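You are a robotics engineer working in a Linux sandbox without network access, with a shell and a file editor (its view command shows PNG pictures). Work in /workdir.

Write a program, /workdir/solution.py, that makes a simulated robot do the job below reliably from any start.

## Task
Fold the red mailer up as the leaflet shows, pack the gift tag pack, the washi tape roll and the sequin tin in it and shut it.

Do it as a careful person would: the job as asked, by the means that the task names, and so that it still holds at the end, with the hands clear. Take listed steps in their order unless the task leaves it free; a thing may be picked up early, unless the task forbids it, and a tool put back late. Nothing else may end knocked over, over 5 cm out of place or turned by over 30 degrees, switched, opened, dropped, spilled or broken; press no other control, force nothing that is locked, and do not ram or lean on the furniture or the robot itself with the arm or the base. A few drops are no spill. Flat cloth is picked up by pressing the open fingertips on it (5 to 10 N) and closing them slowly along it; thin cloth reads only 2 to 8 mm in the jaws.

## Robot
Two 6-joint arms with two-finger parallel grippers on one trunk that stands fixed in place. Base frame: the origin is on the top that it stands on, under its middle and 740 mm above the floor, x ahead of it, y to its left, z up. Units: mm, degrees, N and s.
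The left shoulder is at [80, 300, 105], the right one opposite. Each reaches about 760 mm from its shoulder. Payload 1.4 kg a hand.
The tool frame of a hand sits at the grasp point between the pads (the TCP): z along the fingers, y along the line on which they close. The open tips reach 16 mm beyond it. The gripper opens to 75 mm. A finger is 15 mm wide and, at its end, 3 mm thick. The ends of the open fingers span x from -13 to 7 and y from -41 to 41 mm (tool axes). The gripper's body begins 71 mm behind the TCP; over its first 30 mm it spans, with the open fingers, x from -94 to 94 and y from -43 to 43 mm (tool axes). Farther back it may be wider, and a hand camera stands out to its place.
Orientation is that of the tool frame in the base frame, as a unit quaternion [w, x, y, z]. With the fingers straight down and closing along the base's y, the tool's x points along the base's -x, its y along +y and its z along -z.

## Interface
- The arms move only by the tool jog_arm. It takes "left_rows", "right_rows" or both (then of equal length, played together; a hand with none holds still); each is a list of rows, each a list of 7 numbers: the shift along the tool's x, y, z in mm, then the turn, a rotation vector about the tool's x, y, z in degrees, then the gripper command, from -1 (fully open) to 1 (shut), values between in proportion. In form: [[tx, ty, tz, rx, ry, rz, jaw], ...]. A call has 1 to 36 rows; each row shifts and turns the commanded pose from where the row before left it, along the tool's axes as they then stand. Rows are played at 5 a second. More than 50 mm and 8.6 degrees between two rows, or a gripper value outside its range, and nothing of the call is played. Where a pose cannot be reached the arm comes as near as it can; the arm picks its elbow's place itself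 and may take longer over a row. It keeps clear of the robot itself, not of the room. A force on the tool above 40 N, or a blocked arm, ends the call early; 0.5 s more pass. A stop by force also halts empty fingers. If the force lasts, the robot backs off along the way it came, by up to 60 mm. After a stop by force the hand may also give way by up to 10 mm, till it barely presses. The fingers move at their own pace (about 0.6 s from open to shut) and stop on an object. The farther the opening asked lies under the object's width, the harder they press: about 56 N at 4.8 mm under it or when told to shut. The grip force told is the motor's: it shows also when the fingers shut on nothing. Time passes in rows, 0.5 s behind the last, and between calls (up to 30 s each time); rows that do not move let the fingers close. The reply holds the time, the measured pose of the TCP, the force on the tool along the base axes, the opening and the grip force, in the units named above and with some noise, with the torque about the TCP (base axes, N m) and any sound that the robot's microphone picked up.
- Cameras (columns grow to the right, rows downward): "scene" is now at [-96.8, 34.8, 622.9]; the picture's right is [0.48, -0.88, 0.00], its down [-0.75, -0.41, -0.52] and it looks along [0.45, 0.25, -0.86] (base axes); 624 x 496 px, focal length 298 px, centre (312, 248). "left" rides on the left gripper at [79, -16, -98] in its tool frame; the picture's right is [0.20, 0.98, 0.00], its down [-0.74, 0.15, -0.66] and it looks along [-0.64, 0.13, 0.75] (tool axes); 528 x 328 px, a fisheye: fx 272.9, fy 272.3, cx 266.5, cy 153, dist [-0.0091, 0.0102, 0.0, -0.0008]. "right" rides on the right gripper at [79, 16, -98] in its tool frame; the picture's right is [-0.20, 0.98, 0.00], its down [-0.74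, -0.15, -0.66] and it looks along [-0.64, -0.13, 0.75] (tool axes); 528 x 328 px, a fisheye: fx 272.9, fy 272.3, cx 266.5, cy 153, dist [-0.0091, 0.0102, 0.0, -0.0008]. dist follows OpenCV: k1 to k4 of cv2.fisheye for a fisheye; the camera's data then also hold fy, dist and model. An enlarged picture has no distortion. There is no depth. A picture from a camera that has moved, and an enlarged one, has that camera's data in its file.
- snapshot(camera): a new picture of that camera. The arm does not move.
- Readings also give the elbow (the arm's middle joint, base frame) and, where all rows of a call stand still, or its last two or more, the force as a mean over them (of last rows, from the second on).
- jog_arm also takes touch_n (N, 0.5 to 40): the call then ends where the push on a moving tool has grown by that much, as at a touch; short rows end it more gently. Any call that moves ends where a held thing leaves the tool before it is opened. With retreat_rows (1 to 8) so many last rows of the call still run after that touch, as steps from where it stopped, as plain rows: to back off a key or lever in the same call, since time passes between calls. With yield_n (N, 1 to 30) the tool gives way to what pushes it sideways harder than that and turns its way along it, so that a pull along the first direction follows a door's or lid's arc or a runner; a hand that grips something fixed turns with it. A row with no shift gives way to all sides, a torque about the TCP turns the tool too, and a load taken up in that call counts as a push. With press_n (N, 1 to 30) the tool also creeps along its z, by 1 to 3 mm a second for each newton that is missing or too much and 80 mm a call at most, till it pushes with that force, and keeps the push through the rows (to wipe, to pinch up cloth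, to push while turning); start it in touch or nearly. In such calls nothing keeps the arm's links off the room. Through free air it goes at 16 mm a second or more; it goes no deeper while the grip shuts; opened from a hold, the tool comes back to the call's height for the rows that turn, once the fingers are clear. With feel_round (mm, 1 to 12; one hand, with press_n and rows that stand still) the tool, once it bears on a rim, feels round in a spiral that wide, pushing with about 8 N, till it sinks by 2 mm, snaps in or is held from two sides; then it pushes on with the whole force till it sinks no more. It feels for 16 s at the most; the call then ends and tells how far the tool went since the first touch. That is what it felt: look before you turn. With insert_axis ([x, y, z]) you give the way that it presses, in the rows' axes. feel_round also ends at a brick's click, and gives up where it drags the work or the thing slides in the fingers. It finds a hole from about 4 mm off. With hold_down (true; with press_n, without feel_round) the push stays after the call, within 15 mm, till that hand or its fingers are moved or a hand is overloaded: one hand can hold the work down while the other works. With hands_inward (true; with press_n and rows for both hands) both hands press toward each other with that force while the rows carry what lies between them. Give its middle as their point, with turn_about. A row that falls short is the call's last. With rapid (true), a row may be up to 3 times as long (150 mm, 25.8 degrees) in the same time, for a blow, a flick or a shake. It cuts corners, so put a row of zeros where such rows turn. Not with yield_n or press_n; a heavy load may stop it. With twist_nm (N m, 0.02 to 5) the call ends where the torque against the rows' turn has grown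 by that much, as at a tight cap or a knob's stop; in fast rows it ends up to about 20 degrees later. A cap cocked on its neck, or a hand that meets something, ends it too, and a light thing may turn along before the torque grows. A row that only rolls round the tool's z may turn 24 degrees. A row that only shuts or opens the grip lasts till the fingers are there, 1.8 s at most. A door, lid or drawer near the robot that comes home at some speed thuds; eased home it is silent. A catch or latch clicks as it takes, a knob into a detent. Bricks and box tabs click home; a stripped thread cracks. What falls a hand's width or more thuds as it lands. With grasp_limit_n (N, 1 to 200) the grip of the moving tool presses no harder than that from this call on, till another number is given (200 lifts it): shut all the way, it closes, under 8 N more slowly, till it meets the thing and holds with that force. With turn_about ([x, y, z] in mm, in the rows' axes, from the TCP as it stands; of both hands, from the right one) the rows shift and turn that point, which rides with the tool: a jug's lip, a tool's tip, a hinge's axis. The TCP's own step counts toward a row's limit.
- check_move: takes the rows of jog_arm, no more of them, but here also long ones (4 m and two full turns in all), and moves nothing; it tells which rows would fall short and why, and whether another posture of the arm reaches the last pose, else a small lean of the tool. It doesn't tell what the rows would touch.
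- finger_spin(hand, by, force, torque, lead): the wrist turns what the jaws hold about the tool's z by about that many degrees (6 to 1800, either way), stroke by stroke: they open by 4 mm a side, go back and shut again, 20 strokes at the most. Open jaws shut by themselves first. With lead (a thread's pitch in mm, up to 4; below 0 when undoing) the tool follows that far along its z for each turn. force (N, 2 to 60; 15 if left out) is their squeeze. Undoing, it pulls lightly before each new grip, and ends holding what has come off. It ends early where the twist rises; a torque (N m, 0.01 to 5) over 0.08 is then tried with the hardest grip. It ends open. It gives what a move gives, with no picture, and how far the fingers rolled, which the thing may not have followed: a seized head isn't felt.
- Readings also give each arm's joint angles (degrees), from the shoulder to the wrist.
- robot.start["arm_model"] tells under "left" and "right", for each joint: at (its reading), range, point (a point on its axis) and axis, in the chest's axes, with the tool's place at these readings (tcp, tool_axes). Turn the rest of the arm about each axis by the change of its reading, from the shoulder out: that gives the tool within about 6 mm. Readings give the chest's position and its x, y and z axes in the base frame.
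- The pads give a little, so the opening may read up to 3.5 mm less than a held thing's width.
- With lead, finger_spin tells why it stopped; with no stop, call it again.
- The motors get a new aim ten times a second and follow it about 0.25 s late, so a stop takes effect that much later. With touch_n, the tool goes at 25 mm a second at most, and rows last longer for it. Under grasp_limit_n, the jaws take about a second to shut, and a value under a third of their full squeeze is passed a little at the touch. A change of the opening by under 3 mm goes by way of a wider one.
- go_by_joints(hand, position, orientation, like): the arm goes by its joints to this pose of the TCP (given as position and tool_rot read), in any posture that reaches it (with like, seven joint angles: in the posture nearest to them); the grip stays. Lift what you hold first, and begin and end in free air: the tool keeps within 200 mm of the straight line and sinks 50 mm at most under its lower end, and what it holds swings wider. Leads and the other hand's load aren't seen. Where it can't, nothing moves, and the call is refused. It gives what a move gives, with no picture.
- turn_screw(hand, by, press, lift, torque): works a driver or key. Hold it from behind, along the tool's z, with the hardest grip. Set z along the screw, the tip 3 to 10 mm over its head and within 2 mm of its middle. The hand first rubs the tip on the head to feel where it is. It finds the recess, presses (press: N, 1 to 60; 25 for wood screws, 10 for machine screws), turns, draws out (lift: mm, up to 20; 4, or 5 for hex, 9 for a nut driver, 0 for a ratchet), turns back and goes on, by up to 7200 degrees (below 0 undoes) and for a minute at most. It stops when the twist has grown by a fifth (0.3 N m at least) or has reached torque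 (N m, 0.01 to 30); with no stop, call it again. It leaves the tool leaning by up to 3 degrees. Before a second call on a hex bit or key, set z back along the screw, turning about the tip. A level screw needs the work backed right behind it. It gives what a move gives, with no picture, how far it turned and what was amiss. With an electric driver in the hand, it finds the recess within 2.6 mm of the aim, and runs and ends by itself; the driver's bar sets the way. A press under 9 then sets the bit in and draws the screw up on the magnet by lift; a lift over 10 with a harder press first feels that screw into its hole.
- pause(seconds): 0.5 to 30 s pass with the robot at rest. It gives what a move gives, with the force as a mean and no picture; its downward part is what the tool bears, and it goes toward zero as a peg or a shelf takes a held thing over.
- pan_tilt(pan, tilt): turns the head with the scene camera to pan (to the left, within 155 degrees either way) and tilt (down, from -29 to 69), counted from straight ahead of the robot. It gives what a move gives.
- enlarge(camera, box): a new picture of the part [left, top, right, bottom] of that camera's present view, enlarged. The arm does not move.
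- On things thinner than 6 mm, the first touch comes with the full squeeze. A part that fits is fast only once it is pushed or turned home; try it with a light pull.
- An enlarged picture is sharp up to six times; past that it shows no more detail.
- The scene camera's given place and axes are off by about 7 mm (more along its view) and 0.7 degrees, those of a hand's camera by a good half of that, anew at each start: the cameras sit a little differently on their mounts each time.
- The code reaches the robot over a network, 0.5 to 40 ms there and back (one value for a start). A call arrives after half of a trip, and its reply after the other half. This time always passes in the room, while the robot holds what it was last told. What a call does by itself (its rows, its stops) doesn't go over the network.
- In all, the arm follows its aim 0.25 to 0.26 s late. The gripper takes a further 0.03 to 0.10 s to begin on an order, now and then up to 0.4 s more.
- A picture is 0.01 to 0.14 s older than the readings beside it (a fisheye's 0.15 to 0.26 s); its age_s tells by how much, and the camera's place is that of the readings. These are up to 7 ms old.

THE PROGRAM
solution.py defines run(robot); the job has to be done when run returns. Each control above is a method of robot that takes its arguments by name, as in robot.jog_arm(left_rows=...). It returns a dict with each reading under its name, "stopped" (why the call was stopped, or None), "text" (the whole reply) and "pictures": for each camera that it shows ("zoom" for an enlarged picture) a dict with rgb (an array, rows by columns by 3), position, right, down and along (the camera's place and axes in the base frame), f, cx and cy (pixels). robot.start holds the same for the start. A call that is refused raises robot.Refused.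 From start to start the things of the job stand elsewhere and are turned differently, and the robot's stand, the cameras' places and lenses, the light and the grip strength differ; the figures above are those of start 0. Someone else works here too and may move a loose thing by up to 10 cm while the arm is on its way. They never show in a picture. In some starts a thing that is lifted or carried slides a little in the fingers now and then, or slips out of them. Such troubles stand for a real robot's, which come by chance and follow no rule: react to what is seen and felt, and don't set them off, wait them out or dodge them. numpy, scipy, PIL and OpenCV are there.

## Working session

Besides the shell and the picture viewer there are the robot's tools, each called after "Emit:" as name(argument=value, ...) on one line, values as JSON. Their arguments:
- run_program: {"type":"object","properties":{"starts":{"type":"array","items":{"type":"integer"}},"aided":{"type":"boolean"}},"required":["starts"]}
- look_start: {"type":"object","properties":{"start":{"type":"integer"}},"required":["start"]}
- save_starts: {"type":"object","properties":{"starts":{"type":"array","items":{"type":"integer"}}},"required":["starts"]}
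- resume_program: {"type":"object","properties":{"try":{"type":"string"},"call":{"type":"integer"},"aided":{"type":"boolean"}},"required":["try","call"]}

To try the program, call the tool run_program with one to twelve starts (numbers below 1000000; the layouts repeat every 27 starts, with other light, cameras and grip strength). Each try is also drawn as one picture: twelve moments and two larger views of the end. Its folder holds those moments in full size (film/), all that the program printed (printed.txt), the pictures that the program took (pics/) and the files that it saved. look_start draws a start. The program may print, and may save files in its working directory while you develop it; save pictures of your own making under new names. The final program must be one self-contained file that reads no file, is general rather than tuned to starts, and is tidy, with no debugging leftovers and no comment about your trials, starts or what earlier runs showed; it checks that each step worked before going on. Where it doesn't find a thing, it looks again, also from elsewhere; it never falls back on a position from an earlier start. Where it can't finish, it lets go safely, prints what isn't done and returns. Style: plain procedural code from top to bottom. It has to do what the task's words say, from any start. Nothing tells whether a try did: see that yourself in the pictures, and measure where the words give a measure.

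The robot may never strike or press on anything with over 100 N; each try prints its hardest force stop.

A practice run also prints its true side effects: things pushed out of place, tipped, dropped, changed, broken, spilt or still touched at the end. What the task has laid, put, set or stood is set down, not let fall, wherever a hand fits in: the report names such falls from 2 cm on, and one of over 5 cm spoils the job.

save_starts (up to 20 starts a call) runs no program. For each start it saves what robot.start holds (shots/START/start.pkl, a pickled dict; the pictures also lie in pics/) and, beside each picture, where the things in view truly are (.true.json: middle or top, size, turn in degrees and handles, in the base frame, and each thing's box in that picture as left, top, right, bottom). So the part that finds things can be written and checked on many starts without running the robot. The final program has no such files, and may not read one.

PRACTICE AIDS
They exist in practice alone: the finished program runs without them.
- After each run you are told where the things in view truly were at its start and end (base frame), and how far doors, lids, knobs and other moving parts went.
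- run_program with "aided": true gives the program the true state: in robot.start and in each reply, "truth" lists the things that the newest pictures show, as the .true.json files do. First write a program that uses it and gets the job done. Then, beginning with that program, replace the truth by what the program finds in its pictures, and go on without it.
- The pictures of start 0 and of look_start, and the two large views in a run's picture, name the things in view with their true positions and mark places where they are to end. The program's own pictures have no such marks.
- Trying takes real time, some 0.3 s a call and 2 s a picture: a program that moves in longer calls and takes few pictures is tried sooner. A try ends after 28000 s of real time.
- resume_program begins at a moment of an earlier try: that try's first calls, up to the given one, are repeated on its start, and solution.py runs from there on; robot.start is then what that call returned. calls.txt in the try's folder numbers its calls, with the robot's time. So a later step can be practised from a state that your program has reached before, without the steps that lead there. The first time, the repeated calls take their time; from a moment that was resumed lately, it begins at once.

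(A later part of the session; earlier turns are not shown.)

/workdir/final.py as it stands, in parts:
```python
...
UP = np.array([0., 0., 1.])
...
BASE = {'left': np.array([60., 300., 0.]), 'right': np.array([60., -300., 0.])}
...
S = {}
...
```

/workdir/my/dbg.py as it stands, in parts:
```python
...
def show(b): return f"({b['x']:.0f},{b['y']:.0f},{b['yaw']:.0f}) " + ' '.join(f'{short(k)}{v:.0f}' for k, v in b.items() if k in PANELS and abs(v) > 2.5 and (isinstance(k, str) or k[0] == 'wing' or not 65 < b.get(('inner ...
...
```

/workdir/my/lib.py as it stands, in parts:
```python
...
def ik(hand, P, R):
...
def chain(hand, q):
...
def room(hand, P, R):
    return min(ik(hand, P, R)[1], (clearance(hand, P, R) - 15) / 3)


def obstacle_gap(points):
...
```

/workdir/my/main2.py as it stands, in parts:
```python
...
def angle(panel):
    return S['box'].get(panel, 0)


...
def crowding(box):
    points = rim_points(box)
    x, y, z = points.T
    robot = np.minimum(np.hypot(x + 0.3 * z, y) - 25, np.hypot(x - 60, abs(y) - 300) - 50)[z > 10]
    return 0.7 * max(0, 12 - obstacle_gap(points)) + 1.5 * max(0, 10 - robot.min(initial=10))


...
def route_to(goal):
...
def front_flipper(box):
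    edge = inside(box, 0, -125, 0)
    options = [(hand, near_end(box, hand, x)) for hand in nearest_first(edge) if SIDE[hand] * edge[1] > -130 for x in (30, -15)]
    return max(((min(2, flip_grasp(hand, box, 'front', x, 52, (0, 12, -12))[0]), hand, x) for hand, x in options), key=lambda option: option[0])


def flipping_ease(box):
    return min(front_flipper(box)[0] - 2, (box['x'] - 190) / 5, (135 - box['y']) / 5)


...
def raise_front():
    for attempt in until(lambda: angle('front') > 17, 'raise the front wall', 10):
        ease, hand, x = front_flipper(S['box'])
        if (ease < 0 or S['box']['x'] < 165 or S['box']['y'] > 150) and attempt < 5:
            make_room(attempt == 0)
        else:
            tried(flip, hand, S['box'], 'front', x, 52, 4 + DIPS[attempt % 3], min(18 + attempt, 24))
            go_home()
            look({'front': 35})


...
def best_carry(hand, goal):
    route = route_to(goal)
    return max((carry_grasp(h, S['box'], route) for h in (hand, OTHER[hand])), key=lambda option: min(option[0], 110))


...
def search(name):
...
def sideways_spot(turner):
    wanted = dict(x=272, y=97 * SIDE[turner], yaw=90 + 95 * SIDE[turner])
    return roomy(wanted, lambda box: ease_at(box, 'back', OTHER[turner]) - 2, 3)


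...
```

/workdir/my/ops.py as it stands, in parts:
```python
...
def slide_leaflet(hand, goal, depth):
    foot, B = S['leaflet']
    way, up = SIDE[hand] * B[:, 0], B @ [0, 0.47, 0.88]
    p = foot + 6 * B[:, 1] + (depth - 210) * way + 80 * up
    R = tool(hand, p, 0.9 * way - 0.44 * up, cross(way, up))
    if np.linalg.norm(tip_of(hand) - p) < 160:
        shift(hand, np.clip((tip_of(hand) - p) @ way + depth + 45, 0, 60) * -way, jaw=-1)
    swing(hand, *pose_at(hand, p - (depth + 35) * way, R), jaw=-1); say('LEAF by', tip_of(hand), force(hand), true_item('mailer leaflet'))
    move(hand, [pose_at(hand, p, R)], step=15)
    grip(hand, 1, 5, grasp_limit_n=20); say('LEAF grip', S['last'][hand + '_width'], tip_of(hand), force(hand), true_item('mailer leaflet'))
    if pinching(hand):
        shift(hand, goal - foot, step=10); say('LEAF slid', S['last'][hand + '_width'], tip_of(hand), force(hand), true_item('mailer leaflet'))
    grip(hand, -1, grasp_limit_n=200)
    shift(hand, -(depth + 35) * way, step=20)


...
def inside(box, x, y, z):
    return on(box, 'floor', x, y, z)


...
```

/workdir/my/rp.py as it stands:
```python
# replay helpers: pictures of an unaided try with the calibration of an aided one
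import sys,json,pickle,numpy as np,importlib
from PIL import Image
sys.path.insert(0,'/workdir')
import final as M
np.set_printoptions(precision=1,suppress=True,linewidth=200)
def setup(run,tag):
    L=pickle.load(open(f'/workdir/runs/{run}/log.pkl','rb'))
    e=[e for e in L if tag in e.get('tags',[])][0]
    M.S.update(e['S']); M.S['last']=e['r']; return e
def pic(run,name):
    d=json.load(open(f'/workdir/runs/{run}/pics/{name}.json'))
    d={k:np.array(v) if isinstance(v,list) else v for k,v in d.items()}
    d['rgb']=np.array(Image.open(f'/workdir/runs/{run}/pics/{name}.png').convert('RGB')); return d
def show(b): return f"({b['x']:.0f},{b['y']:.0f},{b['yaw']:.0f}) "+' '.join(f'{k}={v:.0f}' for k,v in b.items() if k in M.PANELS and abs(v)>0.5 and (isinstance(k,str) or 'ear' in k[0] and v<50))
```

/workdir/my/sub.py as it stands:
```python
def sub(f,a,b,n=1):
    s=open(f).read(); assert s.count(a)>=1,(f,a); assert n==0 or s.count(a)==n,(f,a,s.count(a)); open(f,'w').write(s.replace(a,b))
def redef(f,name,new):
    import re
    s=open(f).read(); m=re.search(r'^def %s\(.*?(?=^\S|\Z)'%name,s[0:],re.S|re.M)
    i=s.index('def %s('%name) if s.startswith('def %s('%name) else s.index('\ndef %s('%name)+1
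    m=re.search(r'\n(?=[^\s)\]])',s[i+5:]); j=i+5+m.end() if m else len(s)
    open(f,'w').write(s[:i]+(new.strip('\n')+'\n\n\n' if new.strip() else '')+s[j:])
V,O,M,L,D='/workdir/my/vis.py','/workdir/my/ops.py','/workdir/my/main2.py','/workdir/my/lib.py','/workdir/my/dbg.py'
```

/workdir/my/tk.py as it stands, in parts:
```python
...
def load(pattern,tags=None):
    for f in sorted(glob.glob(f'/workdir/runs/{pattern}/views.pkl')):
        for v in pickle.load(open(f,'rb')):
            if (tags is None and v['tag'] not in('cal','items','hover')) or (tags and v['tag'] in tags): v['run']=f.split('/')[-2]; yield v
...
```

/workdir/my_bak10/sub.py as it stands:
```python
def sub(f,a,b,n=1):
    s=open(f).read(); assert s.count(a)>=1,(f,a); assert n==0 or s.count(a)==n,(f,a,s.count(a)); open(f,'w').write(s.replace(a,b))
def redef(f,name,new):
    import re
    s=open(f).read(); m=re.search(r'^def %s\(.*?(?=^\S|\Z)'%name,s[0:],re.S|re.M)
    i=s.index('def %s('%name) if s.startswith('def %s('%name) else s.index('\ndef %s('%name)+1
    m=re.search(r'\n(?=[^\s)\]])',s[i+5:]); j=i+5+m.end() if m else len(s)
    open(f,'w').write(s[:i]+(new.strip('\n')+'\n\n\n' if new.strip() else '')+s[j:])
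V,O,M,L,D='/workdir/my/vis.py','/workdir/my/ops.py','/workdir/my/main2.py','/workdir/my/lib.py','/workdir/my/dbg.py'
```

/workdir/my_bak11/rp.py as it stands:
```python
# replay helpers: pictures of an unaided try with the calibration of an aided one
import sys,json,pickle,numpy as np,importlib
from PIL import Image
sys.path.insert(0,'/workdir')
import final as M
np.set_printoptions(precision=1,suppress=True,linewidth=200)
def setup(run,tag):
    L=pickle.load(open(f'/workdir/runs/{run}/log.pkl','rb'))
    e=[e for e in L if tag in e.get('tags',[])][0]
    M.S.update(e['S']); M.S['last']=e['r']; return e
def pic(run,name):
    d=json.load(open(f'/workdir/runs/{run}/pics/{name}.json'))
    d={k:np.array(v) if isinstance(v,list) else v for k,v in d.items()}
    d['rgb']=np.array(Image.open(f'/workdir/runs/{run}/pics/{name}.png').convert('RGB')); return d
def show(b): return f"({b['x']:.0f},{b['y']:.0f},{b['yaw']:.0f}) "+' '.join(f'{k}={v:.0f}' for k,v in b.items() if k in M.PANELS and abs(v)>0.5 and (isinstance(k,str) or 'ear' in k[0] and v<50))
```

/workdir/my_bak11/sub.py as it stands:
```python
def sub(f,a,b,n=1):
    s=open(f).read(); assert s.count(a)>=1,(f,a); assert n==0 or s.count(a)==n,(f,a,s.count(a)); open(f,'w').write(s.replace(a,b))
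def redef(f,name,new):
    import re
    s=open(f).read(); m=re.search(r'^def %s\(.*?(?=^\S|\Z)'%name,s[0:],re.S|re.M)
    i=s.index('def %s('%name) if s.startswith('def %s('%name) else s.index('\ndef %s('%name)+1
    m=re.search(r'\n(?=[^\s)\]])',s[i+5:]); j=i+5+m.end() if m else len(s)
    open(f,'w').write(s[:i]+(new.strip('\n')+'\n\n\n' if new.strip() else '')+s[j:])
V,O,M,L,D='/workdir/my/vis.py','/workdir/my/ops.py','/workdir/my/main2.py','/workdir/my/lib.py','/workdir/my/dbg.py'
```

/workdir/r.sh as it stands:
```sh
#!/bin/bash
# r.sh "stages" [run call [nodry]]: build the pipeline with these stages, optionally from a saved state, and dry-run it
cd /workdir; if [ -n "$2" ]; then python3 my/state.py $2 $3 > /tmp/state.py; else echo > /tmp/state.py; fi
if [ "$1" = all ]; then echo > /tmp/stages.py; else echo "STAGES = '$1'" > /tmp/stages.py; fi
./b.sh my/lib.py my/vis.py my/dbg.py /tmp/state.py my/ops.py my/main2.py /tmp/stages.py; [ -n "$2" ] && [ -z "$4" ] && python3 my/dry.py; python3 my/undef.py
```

```bash
cd /workdir; for s in 39 12 66; do echo == $s; grep -v "^spot\|^board\|^{\|^leaflet" runs/096_start$s/lines.txt | cut -c1-150 | head -130; done; echo == 116; tail -22 runs/096_start116/lines.txt | cut -c1-170
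```

```text
== 39
ROOMY (272,97,185)  [ -68. -126.  -18.] 44
ROOMY (272,-97,-5)  [-40.   0.   5.] 37
LEAF by [283.1 267.5  71.8] [1.1 0.5 2.2] (array([490., 124., 133.]), -48.0, 0)
LEAF grip 33.8 [329.8 216.8  73.3] [0.2 0.  2.4] (array([498., 131., 133.]), -51.0, 0)
LEAF [420.9  64.5   0. ] [ 606. -156.    0.] (array([498., 131., 133.]), -51.0, 0)
LEAF by [295.5 280.4  70. ] [-1.5 -1.5 -0.6] (array([498., 131., 133.]), -51.0, 0)
LEAF grip 33.7 [351.5 219.7  71. ] [ 1.   0.7 -0.7] (array([516., 126., 133.]), -54.0, 0)
LEAF [436.5  63.2   0. ] [ 606. -156.    0.] (array([516., 126., 133.]), -54.0, 0)
LEAF by [316.4 284.4  72.9] [-2.2  0.2 -0.1] (array([516., 126., 133.]), -54.0, 0)
STOP stopped in row 3 (left hand): the arm was blocked; the commanded pose is now the measured one []
SETBACK slide_leaflet stopped in row 3 (left hand): the arm was blocked; the commanded pose is now the measured one
UNREACH left 2 3 (array([ 42.3,  14.1, 113.3,  89.9, -60.4,  97.7]), np.float64(-1.9421243488895783))
STOP stopped in row 3 (left hand): the arm was blocked; the commanded pose is now the measured one []
UNREACH right 2 3 (array([  0.5,  30.2,  51.5, 100. ,   0.4,   0.8]), np.float64(-12.015585580594433))
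UNREACH right 0 1 (array([  0.6,  39.1,  37.3, 105.3,   0.4,   0.8]), np.float64(-17.276553610616887))
UNREACH right 0 15 (array([  0.5,  35.5,  42.5, 102.6,   0.3,   0.7]), np.float64(-14.600790627345447))
LEAF [436.2  63.4   0. ] [ 606. -156.    0.] (array([516., 126., 133.]), -54.0, 0)
NOT DONE move the leaflet

== 12
ROOMY (272,97,185)  [-100.   -94.     1.5] 41
ROOMY (272,-97,-5)  [-108.    34.    -8.5] 31
LEAF by [304.1 281.2  70.9] [-1.  -1.7  0.8] (array([490., 124., 133.]), -48.0, 0)
LEAF grip 2.9 [343.7 224.4  75.5] [-0.7  1.8  0.5] (array([509., 117., 133.]), -50.0, 0)
LEAF slid 2.9 [522.4  11.6  72.5] [-4.5  1.3 -0.8] (array([694., -94., 133.]), -49.0, 0)
LEAF [ 628.7 -156.1    0. ] [ 608.  -155.6    0. ] (array([694., -94., 133.]), -49.0, 0)
blank (146,-167,330)  1.00 true (140,-163,-30) 
ROOMY (156,10,330)  [34.  0.  0.] 1
touch r 8,95,3 F 1,1,11 w0 (140,-163,-30) 
STOP None ['row 19 (row 19: the arm would meet the other arm; short by 12.0 mm and 0.0 degrees)']
slid r -17,150,4 F 2,-4,4 w0 (148,-21,315) 
STOP None ['row 1 (row 1: the arm would meet the other arm; short by 0.0 mm and 3.0 degrees)']
STOP None ['row 1 (row 1: the arm would meet the other arm; short by 12.0 mm and 3.0 degrees)']
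STOP None ['row 1 (row 1: the arm would meet the other arm; short by 25.0 mm and 3.0 degrees)']
STOP None ['row 1 (row 1: the arm would meet the other arm; short by 37.0 mm and 3.0 degrees)']
SETBACK slide out of reach
blank (155,-24,315)  1.00 true (149,-20,315) 
ROOMY (153,10,315)  [40.  8.  0.] 2
touch r 8,1,3 F 0,1,10 w0 (149,-20,315) 
slid r 6,35,3 F 1,-5,4 w0 (190,33,316) 
blank (192,37,315)  1.05 true (191,33,316) 
ROOMY (152,10,315)  [40.  8.  0.] 2
calibrated [7, 7] 62
abut l 17,-129,4 F 3,-4,7 w75 (184,34,316) 
anchored l 18,-58,4 F 2,1,18 w75 (184,34,316) 
 l 18,-132,2 F 2,1,18 w75 (184,34,316) 
squeezed l 18,-62,4 F 1,-1,19 w64 (182,33,316) 
8.7
flip l 19,-60,4 F 2,-4,23 w63 (182,33,316) F11
g 8.2
flip l 18,-60,4 F 1,-3,23 w61 (182,33,316) F25
g 15.9
flip l 18,-48,-7 F -1,1,18 w28 (180,29,315) F4
g 0.2
flipped l 16,-58,39 F -0,-1,-1 w75 (182,34,315) F5
LOOK raise_front (182,33,315) F5 mis143  | err
ROOMY (182,33,315)  [8. 0. 0.] 0
ROOMY (129,54,363)  [66.  0.  0.] 3
ROOMY (202,-20,267)  [  0. 140.   0.] 17
touch l 1,-0,4 F 1,0,10 w0 (182,34,315) F5
slid l 5,6,4 F -4,-1,5 w0 (185,34,315) F5
LOOK make_room (186,33,315) F5 mis149  | err
abut l 17,-131,4 F 4,-4,7 w74 (185,34,315) F5
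anchored l 18,-62,6 F -1,2,18 w73 (185,34,315) F5
 l 18,-136,2 F -1,2,18 w73 (185,34,315) F5
squeezed l 16,-67,4 F -1,0,19 w59 (181,30,316) F3
7.8
flip l 16,-64,4 F 2,-4,24 w59 (181,30,316) F15
g 7.1
flip l 16,-62,5 F 2,-3,23 w59 (181,30,316) F26
g 15.6
flip l 17,-48,-6 F -2,-0,16 w22 (178,26,316) F4
g 0.0
flipped l 14,-59,39 F 1,0,-1 w75 (179,30,315) F6
LOOK raise_front (180,29,315) F6 mis143  | err
ROOMY (180,29,315)  [14.  0.  0.] 1
ROOMY (127,49,363)  [68.  0.  0.] 3
ROOMY (201,-24,267)  [  0. 148.   0.] 14
touch l 1,0,4 F 2,-0,11 w0 (179,30,315) F6
slid l 8,8,4 F -3,-1,5 w0 (189,29,316) F6
LOOK make_room (190,29,316) F6 mis145  | err
abut l 17,-131,4 F 3,-5,6 w75 (189,29,316) F6
anchored l 18,-59,4 F 2,-1,19 w74 (189,29,316) F6
 l 19,-133,2 F 2,-1,19 w74 (189,29,316) F6
squeezed l 18,-62,4 F 2,-0,18 w63 (188,28,316) F6
10.4
flip l 18,-60,4 F -1,-3,23 w63 (188,28,316) F17
g 9.0
flip l 18,-60,4 F 0,-3,23 w61 (188,28,316) F26
g 19.6
flip l 17,-49,-6 F 2,2,15 w30 (186,24,315) F6
g 0.1
flipped l 15,-60,40 F -1,0,-0 w75 (187,27,315) F7
LOOK raise_front (188,27,315) F7 mis144  | err
abut l 17,-130,4 F 3,-4,6 w75 (187,27,315) F7
anchored l 18,-61,6 F 0,2,18 w74 (187,27,315) F7
 l 18,-135,2 F 0,2,18 w74 (187,27,315) F7
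squeezed l 18,-65,4 F 2,-0,18 w60 (183,24,315) F6
9.2
flip l 19,-62,4 F 3,-4,23 w60 (183,24,315) F18
g 8.8
flip l 17,-60,3 F 2,-4,24 w60 (183,24,315) F26
g 22.1
flip l 17,-42,-10 F 1,1,18 w12 (181,20,315) F7
g 0.1
flipped l 14,-60,41 F 0,-0,-1 w75 (184,25,315) F8
LOOK raise_front (185,24,315) F7 mis152  | err
abut l 15,-132,4 F 2,-5,7 w75 (184,25,315) F8
anchored l 17,-62,5 F 2,0,18 w75 (184,25,315) F8
 l 16,-135,2 F 2,0,18 w75 (184,25,315) F8
squeezed l 18,-62,4 F 1,0,19 w63 (181,22,314) F8
7.6
flip l 18,-60,4 F 2,-3,23 w62 (181,22,314) F19
g 14.1
flip l 16,-60,4 F 2,-4,24 w60 (181,22,314) F27
g 25.6
flip l 17,-47,-8 F 1,0,18 w19 (179,19,315) F6
g 0.1
flipped l 14,-59,40 F -1,1,-1 w75 (181,23,314) F8
LOOK raise_front (182,23,314) F8 mis154  | err
abut l 19,-131,4 F 2,-5,6 w75 (181,23,314) F8
anchored l 19,-59,4 F 0,-0,18 w75 (181,23,314) F8
 l 20,-133,2 F 0,-0,18 w75 (181,23,314) F8
squeezed l 19,-62,4 F -0,-0,18 w63 (180,22,314) F8
10.3
flip l 19,-60,4 F 2,-3,23 w63 (180,22,314) F20
g 8.4
flip l 18,-60,3 F 2,-4,24 w60 (180,22,314) F27
g 24.0
flip l 18,-47,-7 F 1,0,18 w25 (178,19,314) F7
g 0.1
flipped l 15,-61,41 F 1,1,-1 w75 (180,23,314) F8
LOOK raise_front (180,22,314) F8 mis153  | err
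abut l 18,-131,4 F 4,-5,6 w75 (180,23,314) F8
anchored l 19,-61,6 F -2,3,17 w75 (180,23,314) F8
 l 19,-135,2 F -2,3,17 w75 (180,23,314) F8
squeezed l 19,-65,5 F 1,-0,18 w60 (176,19,314) F8
7.5
flip l 19,-62,4 F 3,-4,24 w60 (176,19,314) F19
g 6.8
flip l 18,-61,4 F 3,-3,25 w60 (176,19,314) F26
g 22.3
flip l 18,-48,-7 F -0,1,19 w25 (176,18,314) F8
g 0.2
flipped l 14,-60,39 F 1,0,-1 w75 (176,19,314) F8
LOOK raise_front (176,19,314) F8 mis152  | err
abut l 16,-132,4 F 3,-4,6 w75 (176,19,314) F8
anchored l 17,-61,5 F 2,-0,18 w75 (176,19,314) F8
 l 17,-135,2 F 2,-0,18 w75 (176,19,314) F8
squeezed l 18,-63,4 F 1,-1,18 w63 (173,17,314) F8
== 66
ROOMY (272,97,185)  [-112.  -108.    -8.5] 44
ROOMY (272,-97,-5)  [ -40.  -166.    11.5] 38
LEAF by [259.2 284.   71.2] [ 0.  -1.6  2. ] (array([490., 124., 133.]), -48.0, 0)
LEAF grip 2.9 [303.2 232.   72.3] [1.1 0.  0.2] (array([486., 122., 134.]), -47.0, 1)
LEAF slid 2.9 [483.6  20.2  69.9] [-2.5  1.3 -1.7] (array([672., -90., 134.]), -47.0, 1)
LEAF [ 556.9 -136.6    0. ] [ 575.9 -144.8    0. ] (array([673., -89., 133.]), -47.0, 0)
blank (120,-152,330)  0.94 true (140,-163,-30) 
ROOMY (130,10,330)  [60. 20.  0.] 3
touch r -22,95,4 F 0,-1,11 w0 (140,-163,-30) 
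slid r -47,142,5 F 4,-5,2 w0 (160,-6,309) 
blank (140,3,309)  0.94 true (160,-5,309) 
ROOMY (148,10,309)  [48. 48.  0.] 3
touch l -18,-10,5 F 1,-0,9 w0 (160,-5,309) 
slid l -18,28,4 F 1,-3,6 w0 (227,63,309) 
blank (206,70,309)  0.98 true (227,63,309) 
ROOMY (148,10,309)  [48. 48.  0.] 3
calibrated [7, 7] 65
abut l -29,-132,2 F -0,-5,5 w75 (220,64,309) 
anchored l -29,-62,4 F 3,2,19 w75 (220,64,309) 
 l -29,-136,1 F 3,2,19 w75 (220,64,309) 
squeezed l -28,-64,4 F 2,-1,20 w62 (216,61,309) 
12.7
flip l -29,-61,3 F 2,-5,23 w62 (216,61,309) F11
g 12.1
flip l -30,-61,3 F 3,-3,23 w61 (217,61,309) F26
g 15.4
flip l -29,-59,3 F 0,-2,22 w61 (217,61,309) F39
g 15.1
flip l -28,-59,3 F 1,-2,20 w61 (217,61,309) F54
g 15.6
flipped l -34,-61,42 F 1,1,-0 w75 (217,61,309) F25
LOOK raise_front (216,61,309) F26 mis114  | err
ROOMY (272,97,185)  [-14.  40.  -3.] 2
ROOMY (272,-97,-5)  [-26.  32.   2.] 15
carry {'left': 4, 'right': 11}
carry right 115.9 (246,-65,357) 
astride r 29,-88,8 F 2,-1,3 w75 (216,64,308) F13 tilt11
closing r 28,-101,6 F 0,-1,2 w0 (224,74,309) F12 tilt11
gripped r 28,-84,39 F -0,-3,-0 w0 (225,75,309) F20
carried r 192,-104,41 F -1,1,1 w0 (225,75,309) F20
left r 212,-113,71 F 0,-2,-1 w75 (225,75,309) F20
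LOOK turn_blank (225,75,309) F20 mis113  | err
carry right 115.9 (246,-65,357) 
astride r 24,-89,9 F 1,1,-0 w75 (225,75,309) F20
closing r 24,-99,15 F 1,-3,9 w39 (230,81,308) F29
gripped r 25,-72,50 F -1,-2,1 w5 (227,85,309) F79
carried r 25,-64,53 F -0,1,2 w3 (239,-77,-2) F87 fe-7 tilt2
left r 35,-102,81 F -0,-0,-0 w75 (238,-61,-3) F46 fe-7
LOOK turn_blank (238,-60,-2) F47 mis205  | err
abut l 22,307,2 F -1,5,4 w75 (238,-61,-3) F46 fe-7
anchored l 22,235,5 F 3,-1,20 w75 (238,-61,-3) F46 fe-7
 l 22,309,1 F 3,-1,20 w75 (238,-61,-3) F46 fe-7
squeezed l 23,244,3 F 2,0,22 w60 (237,-58,-3) F45 fe-7
8.4
flip l 23,242,3 F 2,5,23 w60 (237,-58,-3) F45 T10 fe-7
g 14.8
flip l 23,240,3 F 1,4,21 w60 (237,-58,-3) F45 T22 fe-7
g 12.0
flip l 23,239,3 F 0,5,21 w59 (237,-58,-3) F45 T33 fe-7
g 8.2
flip l 23,240,2 F 0,6,20 w55 (237,-58,-3) F45 T43 fe-7
g 15.6
flipped l 18,241,42 F 0,0,-0 w75 (237,-59,-3) F45 T18 fe-7
LOOK raise_back (237,-58,-3) F48 T13 mis147  | err T-6
hold r -9,-18,3 F 3,-5,20 w0 (237,-57,-3) F41 T18 fe-7
LOOK bend_back (236,-56,-3) F48 T13 mis0  | err F+6 T-6
STOP stopped in row 10 (left hand): the arm was blocked; the commanded pose is now the measured one []
SETBACK bend_back stopped in row 10 (left hand): the arm was blocked; the commanded pose is now the measured one
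UNREACH left 2 3 (array([ 29.3,  19.9, 103.8,  94.8, -41.7,  50.1]), np.float64(-6.840080304419885))
STOP stopped in row 3 (left hand): the arm was blocked (forearm on something outside); the commanded pose is now the measured one []
UNREACH left 0 1 (array([ 20.2,  17.7, 109.5,  93.4, -44.1,  44.9]), np.float64(-5.424860369376688))
STOP None ['row 1 (row 1: joint 4 at its end (1 is at the shoulder); short by 21.0 mm and 4.0 degrees)']
UNREACH left 0 16 (array([ 18.8,  15. , 113.5,  88.3, -41.5,  41.8]), np.float64(-0.31335793980687754))
STOP None ['row 1 (row 1: joint 4 at its end (1 is at the shoulder); short by 7.0 mm and 4.0 degrees)']
STOP None ['row 1 (row 1: joint 4 at its end (1 is at the shoulder); short by 9.0 mm and 7.0 degrees)']
STOP None ['row 1 (row 1: joint 4 at its end (1 is at the shoulder); short by 8.0 mm and 5.0 degrees)']
STOP None ['row 1 (row 1: joint 4 at its end (1 is at the shoulder); short by 8.0 mm and 5.0 degrees)']
STOP None ['row 1 (row 1: joint 4 at its end (1 is at the shoulder); short by 7.0 mm and 5.0 degrees)']
STOP None ['row 1 (row 1: joint 4 at its end (1 is at the shoulder); short by 7.0 mm and 5.0 degrees)']
LOOK raise_back (236,-56,-3) F43 L10 B-5 mis136  | err B-5 T-18 L+10
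STOP None ['row 1 (row 1: joint 4 at its end (1 is at the shoulder); short by 8.0 mm and 6.0 degrees)']
STOP None ['row 1 (row 1: joint 4 at its end (1 is at the shoulder); short by 8.0 mm and 6.0 degrees)']
STOP None ['row 1 (row 1: joint 4 at its end (1 is at the shoulder); short by 8.0 mm and 6.0 degrees)']
STOP None ['row 1 (row 1: joint 4 at its end (1 is at the shoulder); short by 8.0 mm and 6.0 degrees)']
STOP None ['row 1 (row 1: joint 4 at its end (1 is at the shoulder); short by 9.0 mm and 6.0 degrees)']
STOP None ['row 1 (row 1: joint 4 at its end (1 is at the shoulder); short by 8.0 mm and 6.0 degrees)']
SETBACK flip out of reach
UNREACH left 0 1 (array([ 20.1,  17.1, 113.7,  89.6, -44.3,  44.6]), np.float64(-1.5981310252671221))
UNREACH left 0 3 (array([ 20.1,  17.1, 113.7,  89.6, -44.3,  44.6]), np.float64(-1.5981310252671221))
UNREACH left 2 3 (array([ 29.2,  22.8,  97.7, 105.7, -38.1,  53.4]), np.float64(-17.696761617412108))
STOP None ['row 1 (row 1: joint 4 at its end (1 is at the shoulder); short by 31.0 mm and 6.0 degrees)']
UNREACH left 0 1 (array([ 20.3,  17.6, 109.6,  93.3, -44.2,  44.9]), np.float64(-5.347339213212024))
STOP None ['row 1 (row 1: joint 4 at its end (1 is at the shoulder); short by 21.0 mm and 4.0 degrees)']
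UNREACH left 0 16 (array([ 18.9,  15. , 113.6,  88.3, -41.6,  41.8]), np.float64(-0.2635553880627839))
STOP None ['row 1 (row 1: joint 4 at its end (1 is at the shoulder); short by 7.0 mm and 4.0 degrees)']
STOP None ['row 1 (row 1: joint 4 at its end (1 is at the shoulder); short by 7.0 mm and 7.0 degrees)']
STOP None ['row 1 (row 1: joint 4 at its end (1 is at the shoulder); short by 7.0 mm and 5.0 degrees)']
STOP None ['row 1 (row 1: joint 4 at its end (1 is at the shoulder); short by 7.0 mm and 5.0 degrees)']
STOP None ['row 1 (row 1: joint 4 at its end (1 is at the shoulder); short by 7.0 mm and 5.0 degrees)']
STOP None ['row 1 (row 1: joint 4 at its end (1 is at the shoulder); short by 8.0 mm and 5.0 degrees)']
UNREACH left 0 16 (array([ 18.9,  15. , 113.5,  88.3, -41.5,  41.9]), np.float64(-0.2982965766592969))
STOP None ['row 1 (row 1: joint 4 at its end (1 is at the shoulder); short by 6.0 mm and 4.0 degrees)']
STOP None ['row 1 (row 1: joint 4 at its end (1 is at the shoulder); short by 9.0 mm and 7.0 degrees)']
STOP None ['row 1 (row 1: joint 4 at its end (1 is at the shoulder); short by 8.0 mm and 5.0 degrees)']
STOP None ['row 1 (row 1: joint 4 at its end (1 is at the shoulder); short by 7.0 mm and 5.0 degrees)']
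STOP None ['row 1 (row 1: joint 4 at its end (1 is at the shoulder); short by 7.0 mm and 5.0 degrees)']
STOP None ['row 1 (row 1: joint 4 at its end (1 is at the shoulder); short by 8.0 mm and 5.0 degrees)']
SETBACK back_up out of reach
UNREACH left 0 1 (array([ 20.1,  16.9, 113.8,  89.5, -44.3,  44.6]), np.float64(-1.490527232691349))
UNREACH left 0 3 (array([ 20.1,  16.9, 113.8,  89.5, -44.3,  44.6]), np.float64(-1.490527232691349))
UNREACH left 2 3 (array([ 29.2,  22.7,  97.7, 105.6, -38.1,  53.4]), np.float64(-17.610083032193373))
STOP None ['row 1 (row 1: joint 4 at its end (1 is at the shoulder); short by 31.0 mm and 6.0 degrees)']
UNREACH left 0 1 (array([ 20.4,  17.4, 109.7,  93.2, -44.1,  44.8]), np.float64(-5.242570321614352))
STOP None ['row 1 (row 1: joint 4 at its end (1 is at the shoulder); short by 20.0 mm and 4.0 degrees)']
UNREACH left 0 16 (array([ 18.9,  14.8, 113.6,  88.2, -41.5,  41.7]), np.float64(-0.16309021854927153))
STOP None ['row 1 (row 1: joint 4 at its end (1 is at the shoulder); short by 6.0 mm and 4.0 degrees)']
STOP None ['row 1 (row 1: joint 4 at its end (1 is at the shoulder); short by 8.0 mm and 7.0 degrees)']
STOP None ['row 1 (row 1: joint 4 at its end (1 is at the shoulder); short by 7.0 mm and 5.0 degrees)']
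STOP None ['row 1 (row 1: joint 4 at its end (1 is at the shoulder); short by 6.0 mm and 5.0 degrees)']
STOP None ['row 1 (row 1: joint 4 at its end (1 is at the shoulder); short by 7.0 mm and 5.0 degrees)']
STOP None ['row 1 (row 1: joint 4 at its end (1 is at the shoulder); short by 7.0 mm and 5.0 degrees)']
LOOK find_again (236,-56,-3) F43 mis249  | err T-18
STOP None ['row 1 (row 1: joint 4 at its end (1 is at the shoulder); short by 7.0 mm and 6.0 degrees)']
STOP None ['row 1 (row 1: joint 4 at its end (1 is at the shoulder); short by 7.0 mm and 6.0 degrees)']
STOP None ['row 1 (row 1: joint 4 at its end (1 is at the shoulder); short by 7.0 mm and 6.0 degrees)']
STOP None ['row 1 (row 1: joint 4 at its end (1 is at the shoulder); short by 7.0 mm and 6.0 degrees)']
STOP None ['row 1 (row 1: joint 4 at its end (1 is at the shoulder); short by 6.0 mm and 6.0 degrees)']
STOP None ['row 1 (row 1: joint 4 at its end (1 is at the shoulder); short by 7.0 mm and 6.0 degrees)']
SETBACK flip out of reach
UNREACH left 0 1 (array([ 20.1,  16.9, 113.8,  89.5, -44.3,  44.6]), np.float64(-1.5068980317636829))
== 116
closing r -27,-80,19 F 1,2,6 w23 (210,-68,-7) F60 B81 L-9 T-3 be+-15 fe-20 be--15
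gripped r -27,-61,37 F 0,-2,-0 w2 (207,-78,-7) F82 B79 L-9 T-3 be+-15 fe-20 be--15 tilt6
carried r -27,-61,40 F 3,-1,2 w2 (207,5,312) F81 B79 L-9 T-3 be+-15 fe--86 be--14 tilt8
left r -38,-95,70 F 0,-1,-2 w75 (226,5,314) F48 B78 L-9 T-3 be+-15 fe--48 be--11 tilt13
LOOK turn_blank (225,6,315) F72 B67 L-12 be+-9 be--15 mis3234 WIDE | err B-10 fe-+47 F+24
ROOMY (280,0,270)  [-6. 28.  0.] 1
carry right 116.0 (274,28,270) 
astride r 16,-50,37 F 0,1,1 w75 (226,-2,315) F44 B75 L-9 be+-11 o+3 fe--16 be--11 tilt2
closing r 18,-51,33 F 0,1,-0 w0 (226,-0,314) F43 B73 L-9 be+-11 fe--25 be--11 tilt5
gripped r 19,-63,34 F 0,0,1 w0 (226,-0,314) F43 B73 L-9 be+-11 fe--25 be--11 tilt5
carried r -22,-16,34 F 0,0,0 w0 (226,-0,314) F43 B73 L-9 be+-11 fe--25 be--11 tilt5
left r -31,-29,65 F -0,1,-2 w75 (226,-0,314) F43 B73 L-9 be+-11 fe--25 be--11 tilt5
LOOK turn_blank (226,1,315) F51 B70 L-12 be+-9 be--15 mis1835 WIDE | err fe-+25 F+7
carry right 116.0 (274,28,270) 
astride r 25,-73,26 F 1,0,1 w75 (226,-0,314) F43 B73 L-9 be+-11 fe--25 be--11 tilt5
closing r 23,-63,23 F 0,-0,1 w2 (220,-6,315) F87 B71 L-10 be+-11 fe--33 be--11
gripped r 24,-62,36 F 1,-2,-0 w2 (220,-3,315) F81 B71 L-10 be+-10 fe--33 be--11 tilt7
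carried r 25,-62,37 F -3,-0,2 w2 (263,32,270) F81 B72 L-10 be+-10 fe--33 be--11 tilt8
left r 27,-91,67 F 1,-1,-2 w75 (272,29,271) F49 B72 L-10 be+-10 fe--33 be--11 tilt6
LOOK turn_blank (272,29,271) F67 B70 L-12 be+-9 be--15 mis659  | err fe-+33 F+18
NOT DONE go on (test)
```

View /workdir/runs/096_start66/film.png

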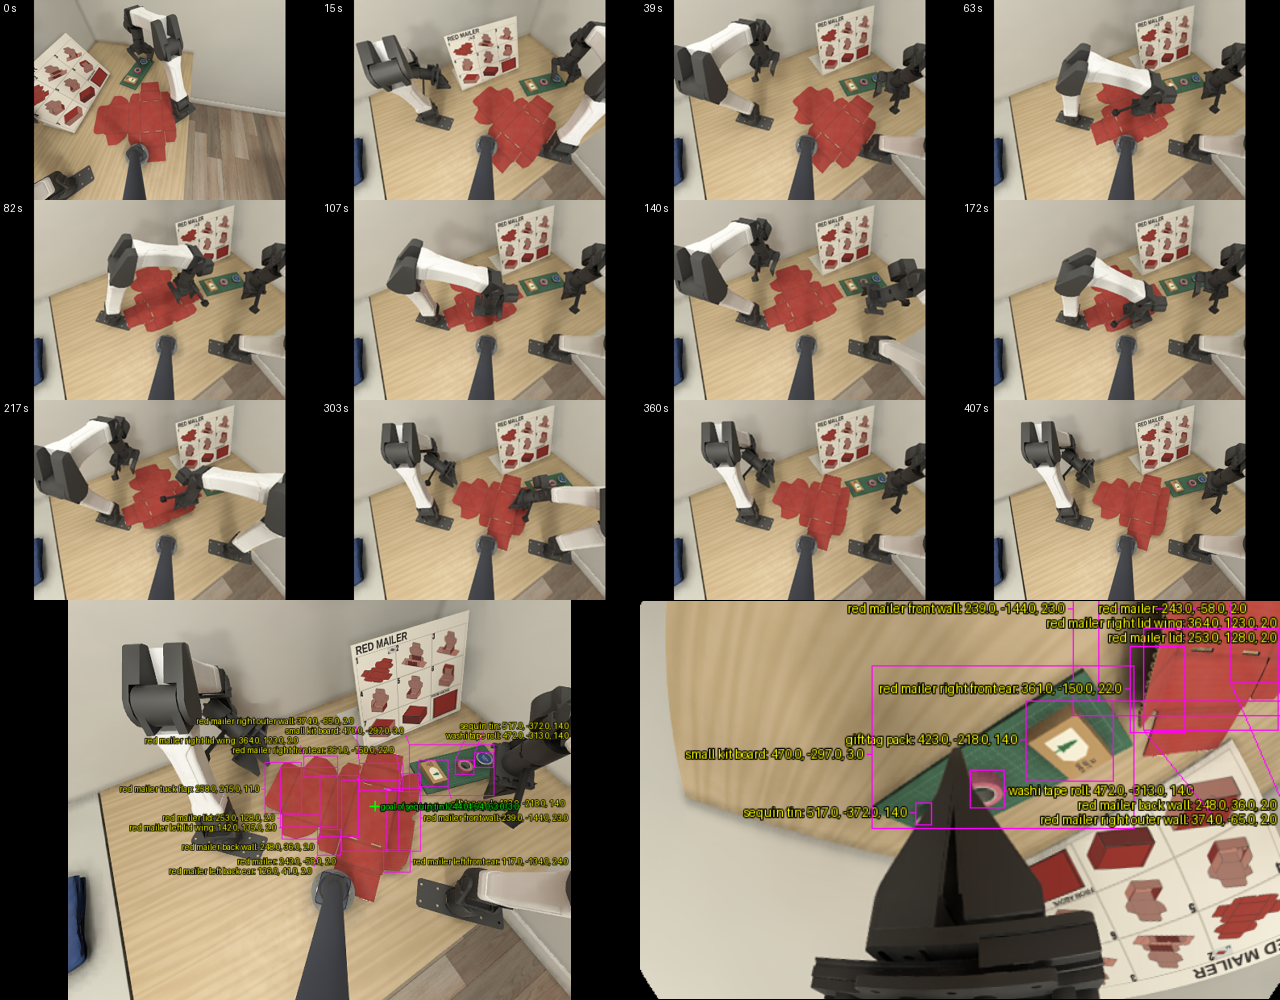

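```bash
cd /workdir && grep -n "def leeway" -A7 my/*.py | head -12; grep -n "def route_to" -A16 my/main2.py; grep -n "def front_up" -A12 my/main2.py; cat > /tmp/e.py <<'E'
exec(open('/workdir/my/sub.py').read())
sub(O,"(depth - 210) * way + 80 * up","(depth - 210) * way + 112 * up")
sub(O,"0.9 * way - 0.44 * up","way - 0.27 * up")
sub(M,"def flipping_ease(box):",'''def front_gap(box):
    points = [inside(box, x, y, 0) for x in range(-150, 151, 25) for y in (-125, -62)]
    return cdist(points, [0 * UP, *BASE.values()]).min()


def flipping_ease(box):''')
sub(M,"front_flipper(box)[0] - 2, (box['x'] - 190) / 5,","front_flipper(box)[0] - 2, (front_gap(box) - 70) / 5, (box['x'] - 190) / 5,")
sub(M,"S['box']['x'] < 165 or S['box']['y'] > 150)","S['box']['x'] < 165 or front_gap(S['box']) < 55)")
E
python3 /tmp/e.py; cat > /tmp/h.py <<'E'
import sys,glob,re; sys.path.insert(0,'/workdir/my')
from rp import *
from scipy.spatial.distance import cdist
def fg(b): return cdist([M.inside(b,x,y,0) for x in range(-150,151,25) for y in (-125,-62)],[0*M.UP,*M.BASE.values()]).min()
for f in sorted(glob.glob('/workdir/runs/08[3-7]_start*/lines.txt')+glob.glob('/workdir/runs/096*/lines.txt')):
    t=open(f).read(); m=re.search(r'abut .*?\((-?\d+),(-?\d+),(-?\d+)\)',t); r=re.findall(r'LOOK raise_front \S+ (\S+)',t)
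    if m:
        b=dict(zip(('x','y','yaw'),map(int,m.groups())))
        if fg(b)<150: print(f.split('/')[3],b,round(fg(b)),r[:4])
print(fg(dict(x=168,y=166,yaw=286)))
E
python3 /tmp/h.py
```

```text
my/lib.py:123:def leeway(hand, P, R):
my/lib.py-124-    points = P + HULL[hand] @ R.T
my/lib.py-125-    x, y, z = points.T
my/lib.py-126-    pole, other_arm = np.hypot(x + 0.3 * z, y).min() - 75, np.hypot(x - 60, y + 300 * SIDE[hand]).min() - 62
my/lib.py-127-    return min(room(hand, P, R), (min(obstacle_gap(points), pole, other_arm) - 12) / 3)
my/lib.py-128-
my/lib.py-129-
my/lib.py-130-def spaced(hand, P, R):
132:def route_to(goal):
133-    box = S['box']
134-    placed = lambda stop: dict(zip(('x', 'y', 'yaw'), stop))
135-    start = np.array([box['x'], box['y'], box['yaw']])
136-    way = np.array([goal['x'] - box['x'], goal['y'] - box['y'], (goal['yaw'] - box['yaw'] + 180) % 360 - 180])
137-    offsets = np.array([*product(range(-60, 61, 10), range(-75, 76, 15), [0])])
138-    routes, costs = start[None, None], np.zeros(1)
139-    for t in np.linspace(0, 1, 11)[1:]:
140-        stops = start + t * way + (offsets if t < 1 else np.zeros((1, 3)))
141-        total = costs[:, None] + 0.004 * cdist(routes[:, -1], stops) ** 2
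142-        routes = np.concatenate([routes[total.argmin(0)], stops[:, None]], 1)
143-        costs = total.min(0) + [crowding({**box, 'front': 85, **placed(stop)}) for stop in stops]
144-    return [placed(stop) for stop in routes[0]]
145-
146-
147-def note_obstacles():
148-    S['leaflet'] = locate_leaflet(head(15, 62)) or S.get('leaflet')
466:def front_up():
467-    raise_front()
468-    spots = {hand: sideways_spot(hand) for hand in BASE}
469-    stops = {hand: len(best_carry(hand, spots[hand])[3]) for hand in BASE}; say('carry', stops)
470-    S['turner'] = hand = min(BASE, key=lambda h: spots[h]['cost'] - 3 * stops[h] + 10 * (SIDE[h] * axes(S['box'])[0][0] > 0))
471-    turn_blank(hand, spots[hand]); mark('sideways')
472-
473-
474-def back_up():
475-    hand = S['turner']
476-    raise_back(OTHER[hand])
477-    turn_blank(hand, roomy(dict(x=285, y=55 * SIDE[hand], yaw=90 + 138 * SIDE[hand])))
478-    turn_blank(hand, roomy(dict(x=280, y=0, yaw=270))); mark('benched')
083_start34 {'x': 150, 'y': 137, 'yaw': 274} 25 []
083_start35 {'x': 159, 'y': 177, 'yaw': 286} 5 []
084_start12 {'x': 51, 'y': -220, 'yaw': 0} 20 []
084_start35 {'x': 205, 'y': 119, 'yaw': -25} 70 ['F5', 'F25']
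084_start7 {'x': 207, 'y': 30, 'yaw': 230} 16 ['F5', 'F6', 'F8', 'F8']
084_start8 {'x': 201, 'y': 120, 'yaw': -26} 71 ['F22']
086_start34 {'x': 220, 'y': 88, 'yaw': -28} 56 ['F19']
086_start35 {'x': 207, 'y': 118, 'yaw': -25} 71 ['F19']
086_start62 {'x': 200, 'y': 118, 'yaw': -25} 67 ['F21']
086_start7 {'x': 212, 'y': 91, 'yaw': -29} 58 ['F3', 'F22']
087_start61 {'x': 216, 'y': 96, 'yaw': -29} 64 ['F20']
087_start88 {'x': 212, 'y': 96, 'yaw': -29} 63 ['F19']
087_start89 {'x': 194, 'y': 118, 'yaw': -25} 64 ['F22']
096_start116 {'x': 203, 'y': 117, 'yaw': -23} 63 ['F18']
096_start12 {'x': 184, 'y': 34, 'yaw': 316} 29 ['F5', 'F6', 'F7', 'F7']
096_start66 {'x': 220, 'y': 64, 'yaw': 309} 87 ['F26']
9.869304284401252
```

```bash
cd /workdir && cat > /tmp/e.py <<'E'
exec(open('/workdir/my/sub.py').read())
sub(M,"(front_gap(box) - 70) / 5","(front_gap(box) - 62) / 5")
sub(M,"front_gap(S['box']) < 55","front_gap(S['box']) < 50")
sub(L,"    return min(room(hand, P, R), (min(obstacle_gap(points), pole, other_arm) - 12) / 3)","    return min(room(hand, P, R), (min(obstacle_gap(points), wall_gap(hand, P, R), pole, other_arm) - 12) / 3)")
sub(L,"def leeway(hand, P, R):",'''def wall_gap(hand, P, R):
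    if not S.get('leaflet'):
        return 100
    foot, B = S['leaflet']
    return 170 - (chain(hand, ik(hand, P, R)[0])[2][3] - foot) @ B[:, 1]


def leeway(hand, P, R):''')
sub(M,"    way = np.array([goal['x'] - box['x'], goal['y'] - box['y'], (goal['yaw'] - box['yaw'] + 180) % 360 - 180])","    avoided = 250 if angle('back') < 15 else box['yaw'] + 180\n    spin = (goal['yaw'] - avoided) % 360 - (box['yaw'] - avoided) % 360\n    way = np.array([goal['x'] - box['x'], goal['y'] - box['y'], spin])")
E
python3 /tmp/e.py; ./b.sh my/lib.py my/vis.py my/dbg.py my/ops.py my/main2.py; cp solution.py /tmp/dbgsol.py; cat > /tmp/h.py <<'E'
import sys,pickle,time,numpy as np; sys.path.insert(0,'/tmp')
import dbgsol as M
def setup(run,tag):
    L=pickle.load(open(f'/workdir/runs/{run}/log.pkl','rb'))
    e=[e for e in L if tag in e.get('tags',[])][-1 if tag=='L:raise_front' and 0 else 0]
    M.S.update(e['S']); M.S['last']=e['r']; return e
for run in ('096_start66','087_start89','087_start88','096_start116'):
    setup(run,'L:raise_front'); print(run,M.show(M.S['box']))
    t=time.time()
    spots={h:M.sideways_spot(h) for h in M.BASE}; print(spots,time.time()-t)
    for h in M.BASE:
        m,c,R,route=M.best_carry(h,spots[h]); print(h,m,c,len(route),[ (M.show(s),round(M.crowding({**M.S['box'],'front':85,**s}))) for s in M.route_to(spots[h])])
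E
python3 /tmp/h.py
```

```text
096_start66 (216,61,309) F26
{'left': {'x': np.float64(258.0), 'y': np.float64(137.0), 'yaw': np.float64(182.0), 'cost': np.float64(1.7618172436436192)}, 'right': {'x': np.float64(300.0), 'y': np.float64(-125.0), 'yaw': np.float64(8.5), 'cost': np.float64(29.31597814503506)}} 1.9437329769134521
left 65.8439899989239 left 6 [('(216,61,309) ', 0), ('(200,84,333) ', 0), ('(205,92,356) ', 0), ('(199,99,379) ', 0), ('(203,107,402) ', 0), ('(207,114,426) ', 0), ('(211,122,449) ', 0), ('(215,129,472) ', 0), ('(220,137,495) ', 0), ('(234,144,519) ', 1), ('(258,137,542) ', 0)]
right 115.91176406797224 right 11 [('(216,61,309) ', 0), ('(215,58,315) ', 0), ('(213,54,321) ', 0), ('(211,51,327) ', 0), ('(210,32,333) ', 0), ('(208,13,339) ', 0), ('(206,-5,345) ', 2), ('(215,-24,351) ', 8), ('(233,-58,357) ', 10), ('(252,-91,363) ', 17), ('(300,-125,368) ', 26)]
087_start89 (193,117,-25) 
{'left': {'x': np.float64(212.0), 'y': np.float64(103.0), 'yaw': np.float64(191.5), 'cost': np.float64(2.6266328255011206)}, 'right': {'x': np.float64(200.0), 'y': np.float64(-85.0), 'yaw': np.float64(-10.0), 'cost': np.float64(13.369938311094508)}} 1.556190013885498
left 75.77956661442003 right 7 [('(193,117,-25) ', 0), ('(185,115,-3) ', 0), ('(187,114,18) ', 0), ('(189,112,40) ', 0), ('(191,111,62) ', 0), ('(193,110,83) ', 0), ('(194,108,105) ', 0), ('(196,107,127) ', 0), ('(198,106,148) ', 0), ('(200,104,170) ', 0), ('(212,103,191) ', 0)]
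right 116.02274201852019 right 11 [('(193,117,-25) ', 0), ('(194,96,-23) ', 0), ('(184,91,-22) ', 0), ('(185,86,-20) ', 0), ('(186,66,-19) ', 0), ('(187,46,-17) ', 0), ('(187,41,-16) ', 0), ('(178,-10,-14) ', 0), ('(169,-30,-13) ', 0), ('(169,-50,-11) ', 0), ('(200,-85,-10) ', 7)]
087_start88 (210,93,-28) 
{'left': {'x': np.float64(226.0), 'y': np.float64(105.0), 'yaw': np.float64(192.0), 'cost': np.float64(2.177705214210592)}, 'right': {'x': np.float64(244.0), 'y': np.float64(-91.0), 'yaw': np.float64(-8.0), 'cost': np.float64(1.2419339757008019)}} 0.3244788646697998
left 75.77925192337841 right 7 [('(210,93,-28) ', 0), ('(211,94,-6) ', 0), ('(213,95,16) ', 0), ('(215,97,38) ', 0), ('(216,98,60) ', 0), ('(218,99,82) ', 0), ('(219,100,104) ', 0), ('(221,101,126) ', 0), ('(223,103,148) ', 0), ('(224,104,170) ', 0), ('(226,105,192) ', 0)]
right 116.02409011115951 right 11 [('(210,93,-28) ', 0), ('(203,75,-26) ', 0), ('(196,56,-24) ', 0), ('(190,38,-22) ', 0), ('(193,19,-20) ', 0), ('(197,-14,-18) ', 0), ('(200,-32,-16) ', 0), ('(204,-51,-14) ', 1), ('(207,-69,-12) ', 0), ('(221,-88,-10) ', 0), ('(244,-91,-8) ', 0)]
096_start116 (202,113,-23) F18
{'left': {'x': np.float64(212.0), 'y': np.float64(103.0), 'yaw': np.float64(190.0), 'cost': np.float64(2.5411808278829744)}, 'right': {'x': np.float64(218.0), 'y': np.float64(-91.0), 'yaw': np.float64(-10.0), 'cost': np.float64(9.975570914271064)}} 1.1471307277679443
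left 75.7799878682622 right 7 [('(202,113,-23) ', 0), ('(203,112,-2) ', 0), ('(204,111,20) ', 0), ('(205,110,41) ', 0), ('(206,109,62) ', 0), ('(207,108,83) ', 0), ('(198,107,105) ', 0), ('(199,106,126) ', 0), ('(200,105,147) ', 0), ('(201,104,169) ', 0), ('(212,103,190) ', 0)]
right 116.02242683275936 right 11 [('(202,113,-23) ', 0), ('(203,108,-22) ', 0), ('(195,87,-20) ', 0), ('(197,67,-19) ', 0), ('(188,62,-18) ', 0), ('(190,41,-17) ', 0), ('(191,36,-15) ', 0), ('(183,0,-14) ', 1), ('(175,-20,-13) ', 0), ('(166,-56,-11) ', 0), ('(218,-91,-10) ', 8)]
```

```bash
cd /workdir && cat > /tmp/e.py <<'E'
exec(open('/workdir/my/sub.py').read())
sub(M,"key=lambda h: spots[h]['cost'] - 3 * stops[h]","key=lambda h: spots[h]['cost'] ** 2 / 15 - 3 * stops[h]")
E
python3 /tmp/e.py; ./r.sh all; sed -n 1,40p my/tidy.py | cut -c1-200
```

```text
undefined run STAGES
import ast, re, sys, textwrap, io, tokenize, builtins
W = 120
DEBUG = {'st','expect','say','keep','mark','looked','item_log','set_gauge','dump','tips'}
src = '\n'.join(open(f'/workdir/my/{f}.py').read() for f in ('lib','vis','ops','main2'))
def cut(a, b='', need=True):
    global src
    assert a in src or not need, a
    src = src.replace(a, b)
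cut('''    for h, path in paths.items():
        sl = [ik(h, *p)[1] for p in path]
        if min(sl) < 0: say('UNREACH', h, int(np.argmin(sl)), len(sl), ik(h, *path[int(np.argmin(sl))]))
''')
cut("    if STATE: left = [step for step in STEPS if step[1].__name__ in STAGES.split()]\n")
cut("not STATE and ")
cut("grip(hand, jaw_for(np.clip(width + 12, 40, 75)), grasp_limit_n=200); expect", "grip(hand, jaw_for(np.clip(width + 12, 40, 75)), grasp_limit_n=200); expect")
for a in (' or DRY', ' and not DRY', 'DRY or '): cut(a)
for a, b in eval(open('/workdir/my/cuts.txt').read()): cut(a, b)
lines = src.split('\n')
spans = []
for n in ast.walk(ast.parse(src)):
    if isinstance(n, ast.Expr) and isinstance(n.value, ast.Call) and getattr(n.value.func, 'id', '') in DEBUG or isinstance(n, ast.Assign) and getattr(n.targets[0], 'id', '') == 'tips':
        assert n.lineno == n.end_lineno
        spans.append((n.lineno - 1, n.col_offset, n.end_col_offset))
for i, a, b in sorted(spans, reverse=True):
    l = lines[i]
    head, tail = l[:a], l[b:]
    l = head + tail[2:] if tail.startswith('; ') else (head[:-2] if head.endswith('; ') else head) + tail
    lines[i] = l if l.strip() else None
src = '\n'.join(l for l in lines if l is not None)
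tree = ast.parse(src); lines = src.split('\n')
blocks, imports = {}, []
for n in tree.body:
    text = '\n'.join(lines[n.lineno - 1:n.end_lineno])
    if isinstance(n, (ast.Import, ast.ImportFrom)): imports.append(text); continue
    name = n.name if hasattr(n, 'name') else re.match(r'\w+', text)[0]
    assert name not in blocks, name
    blocks[name] = (n, text)

def wrap_statement(stmt):
    indent = re.match(' *', stmt)[0]
```

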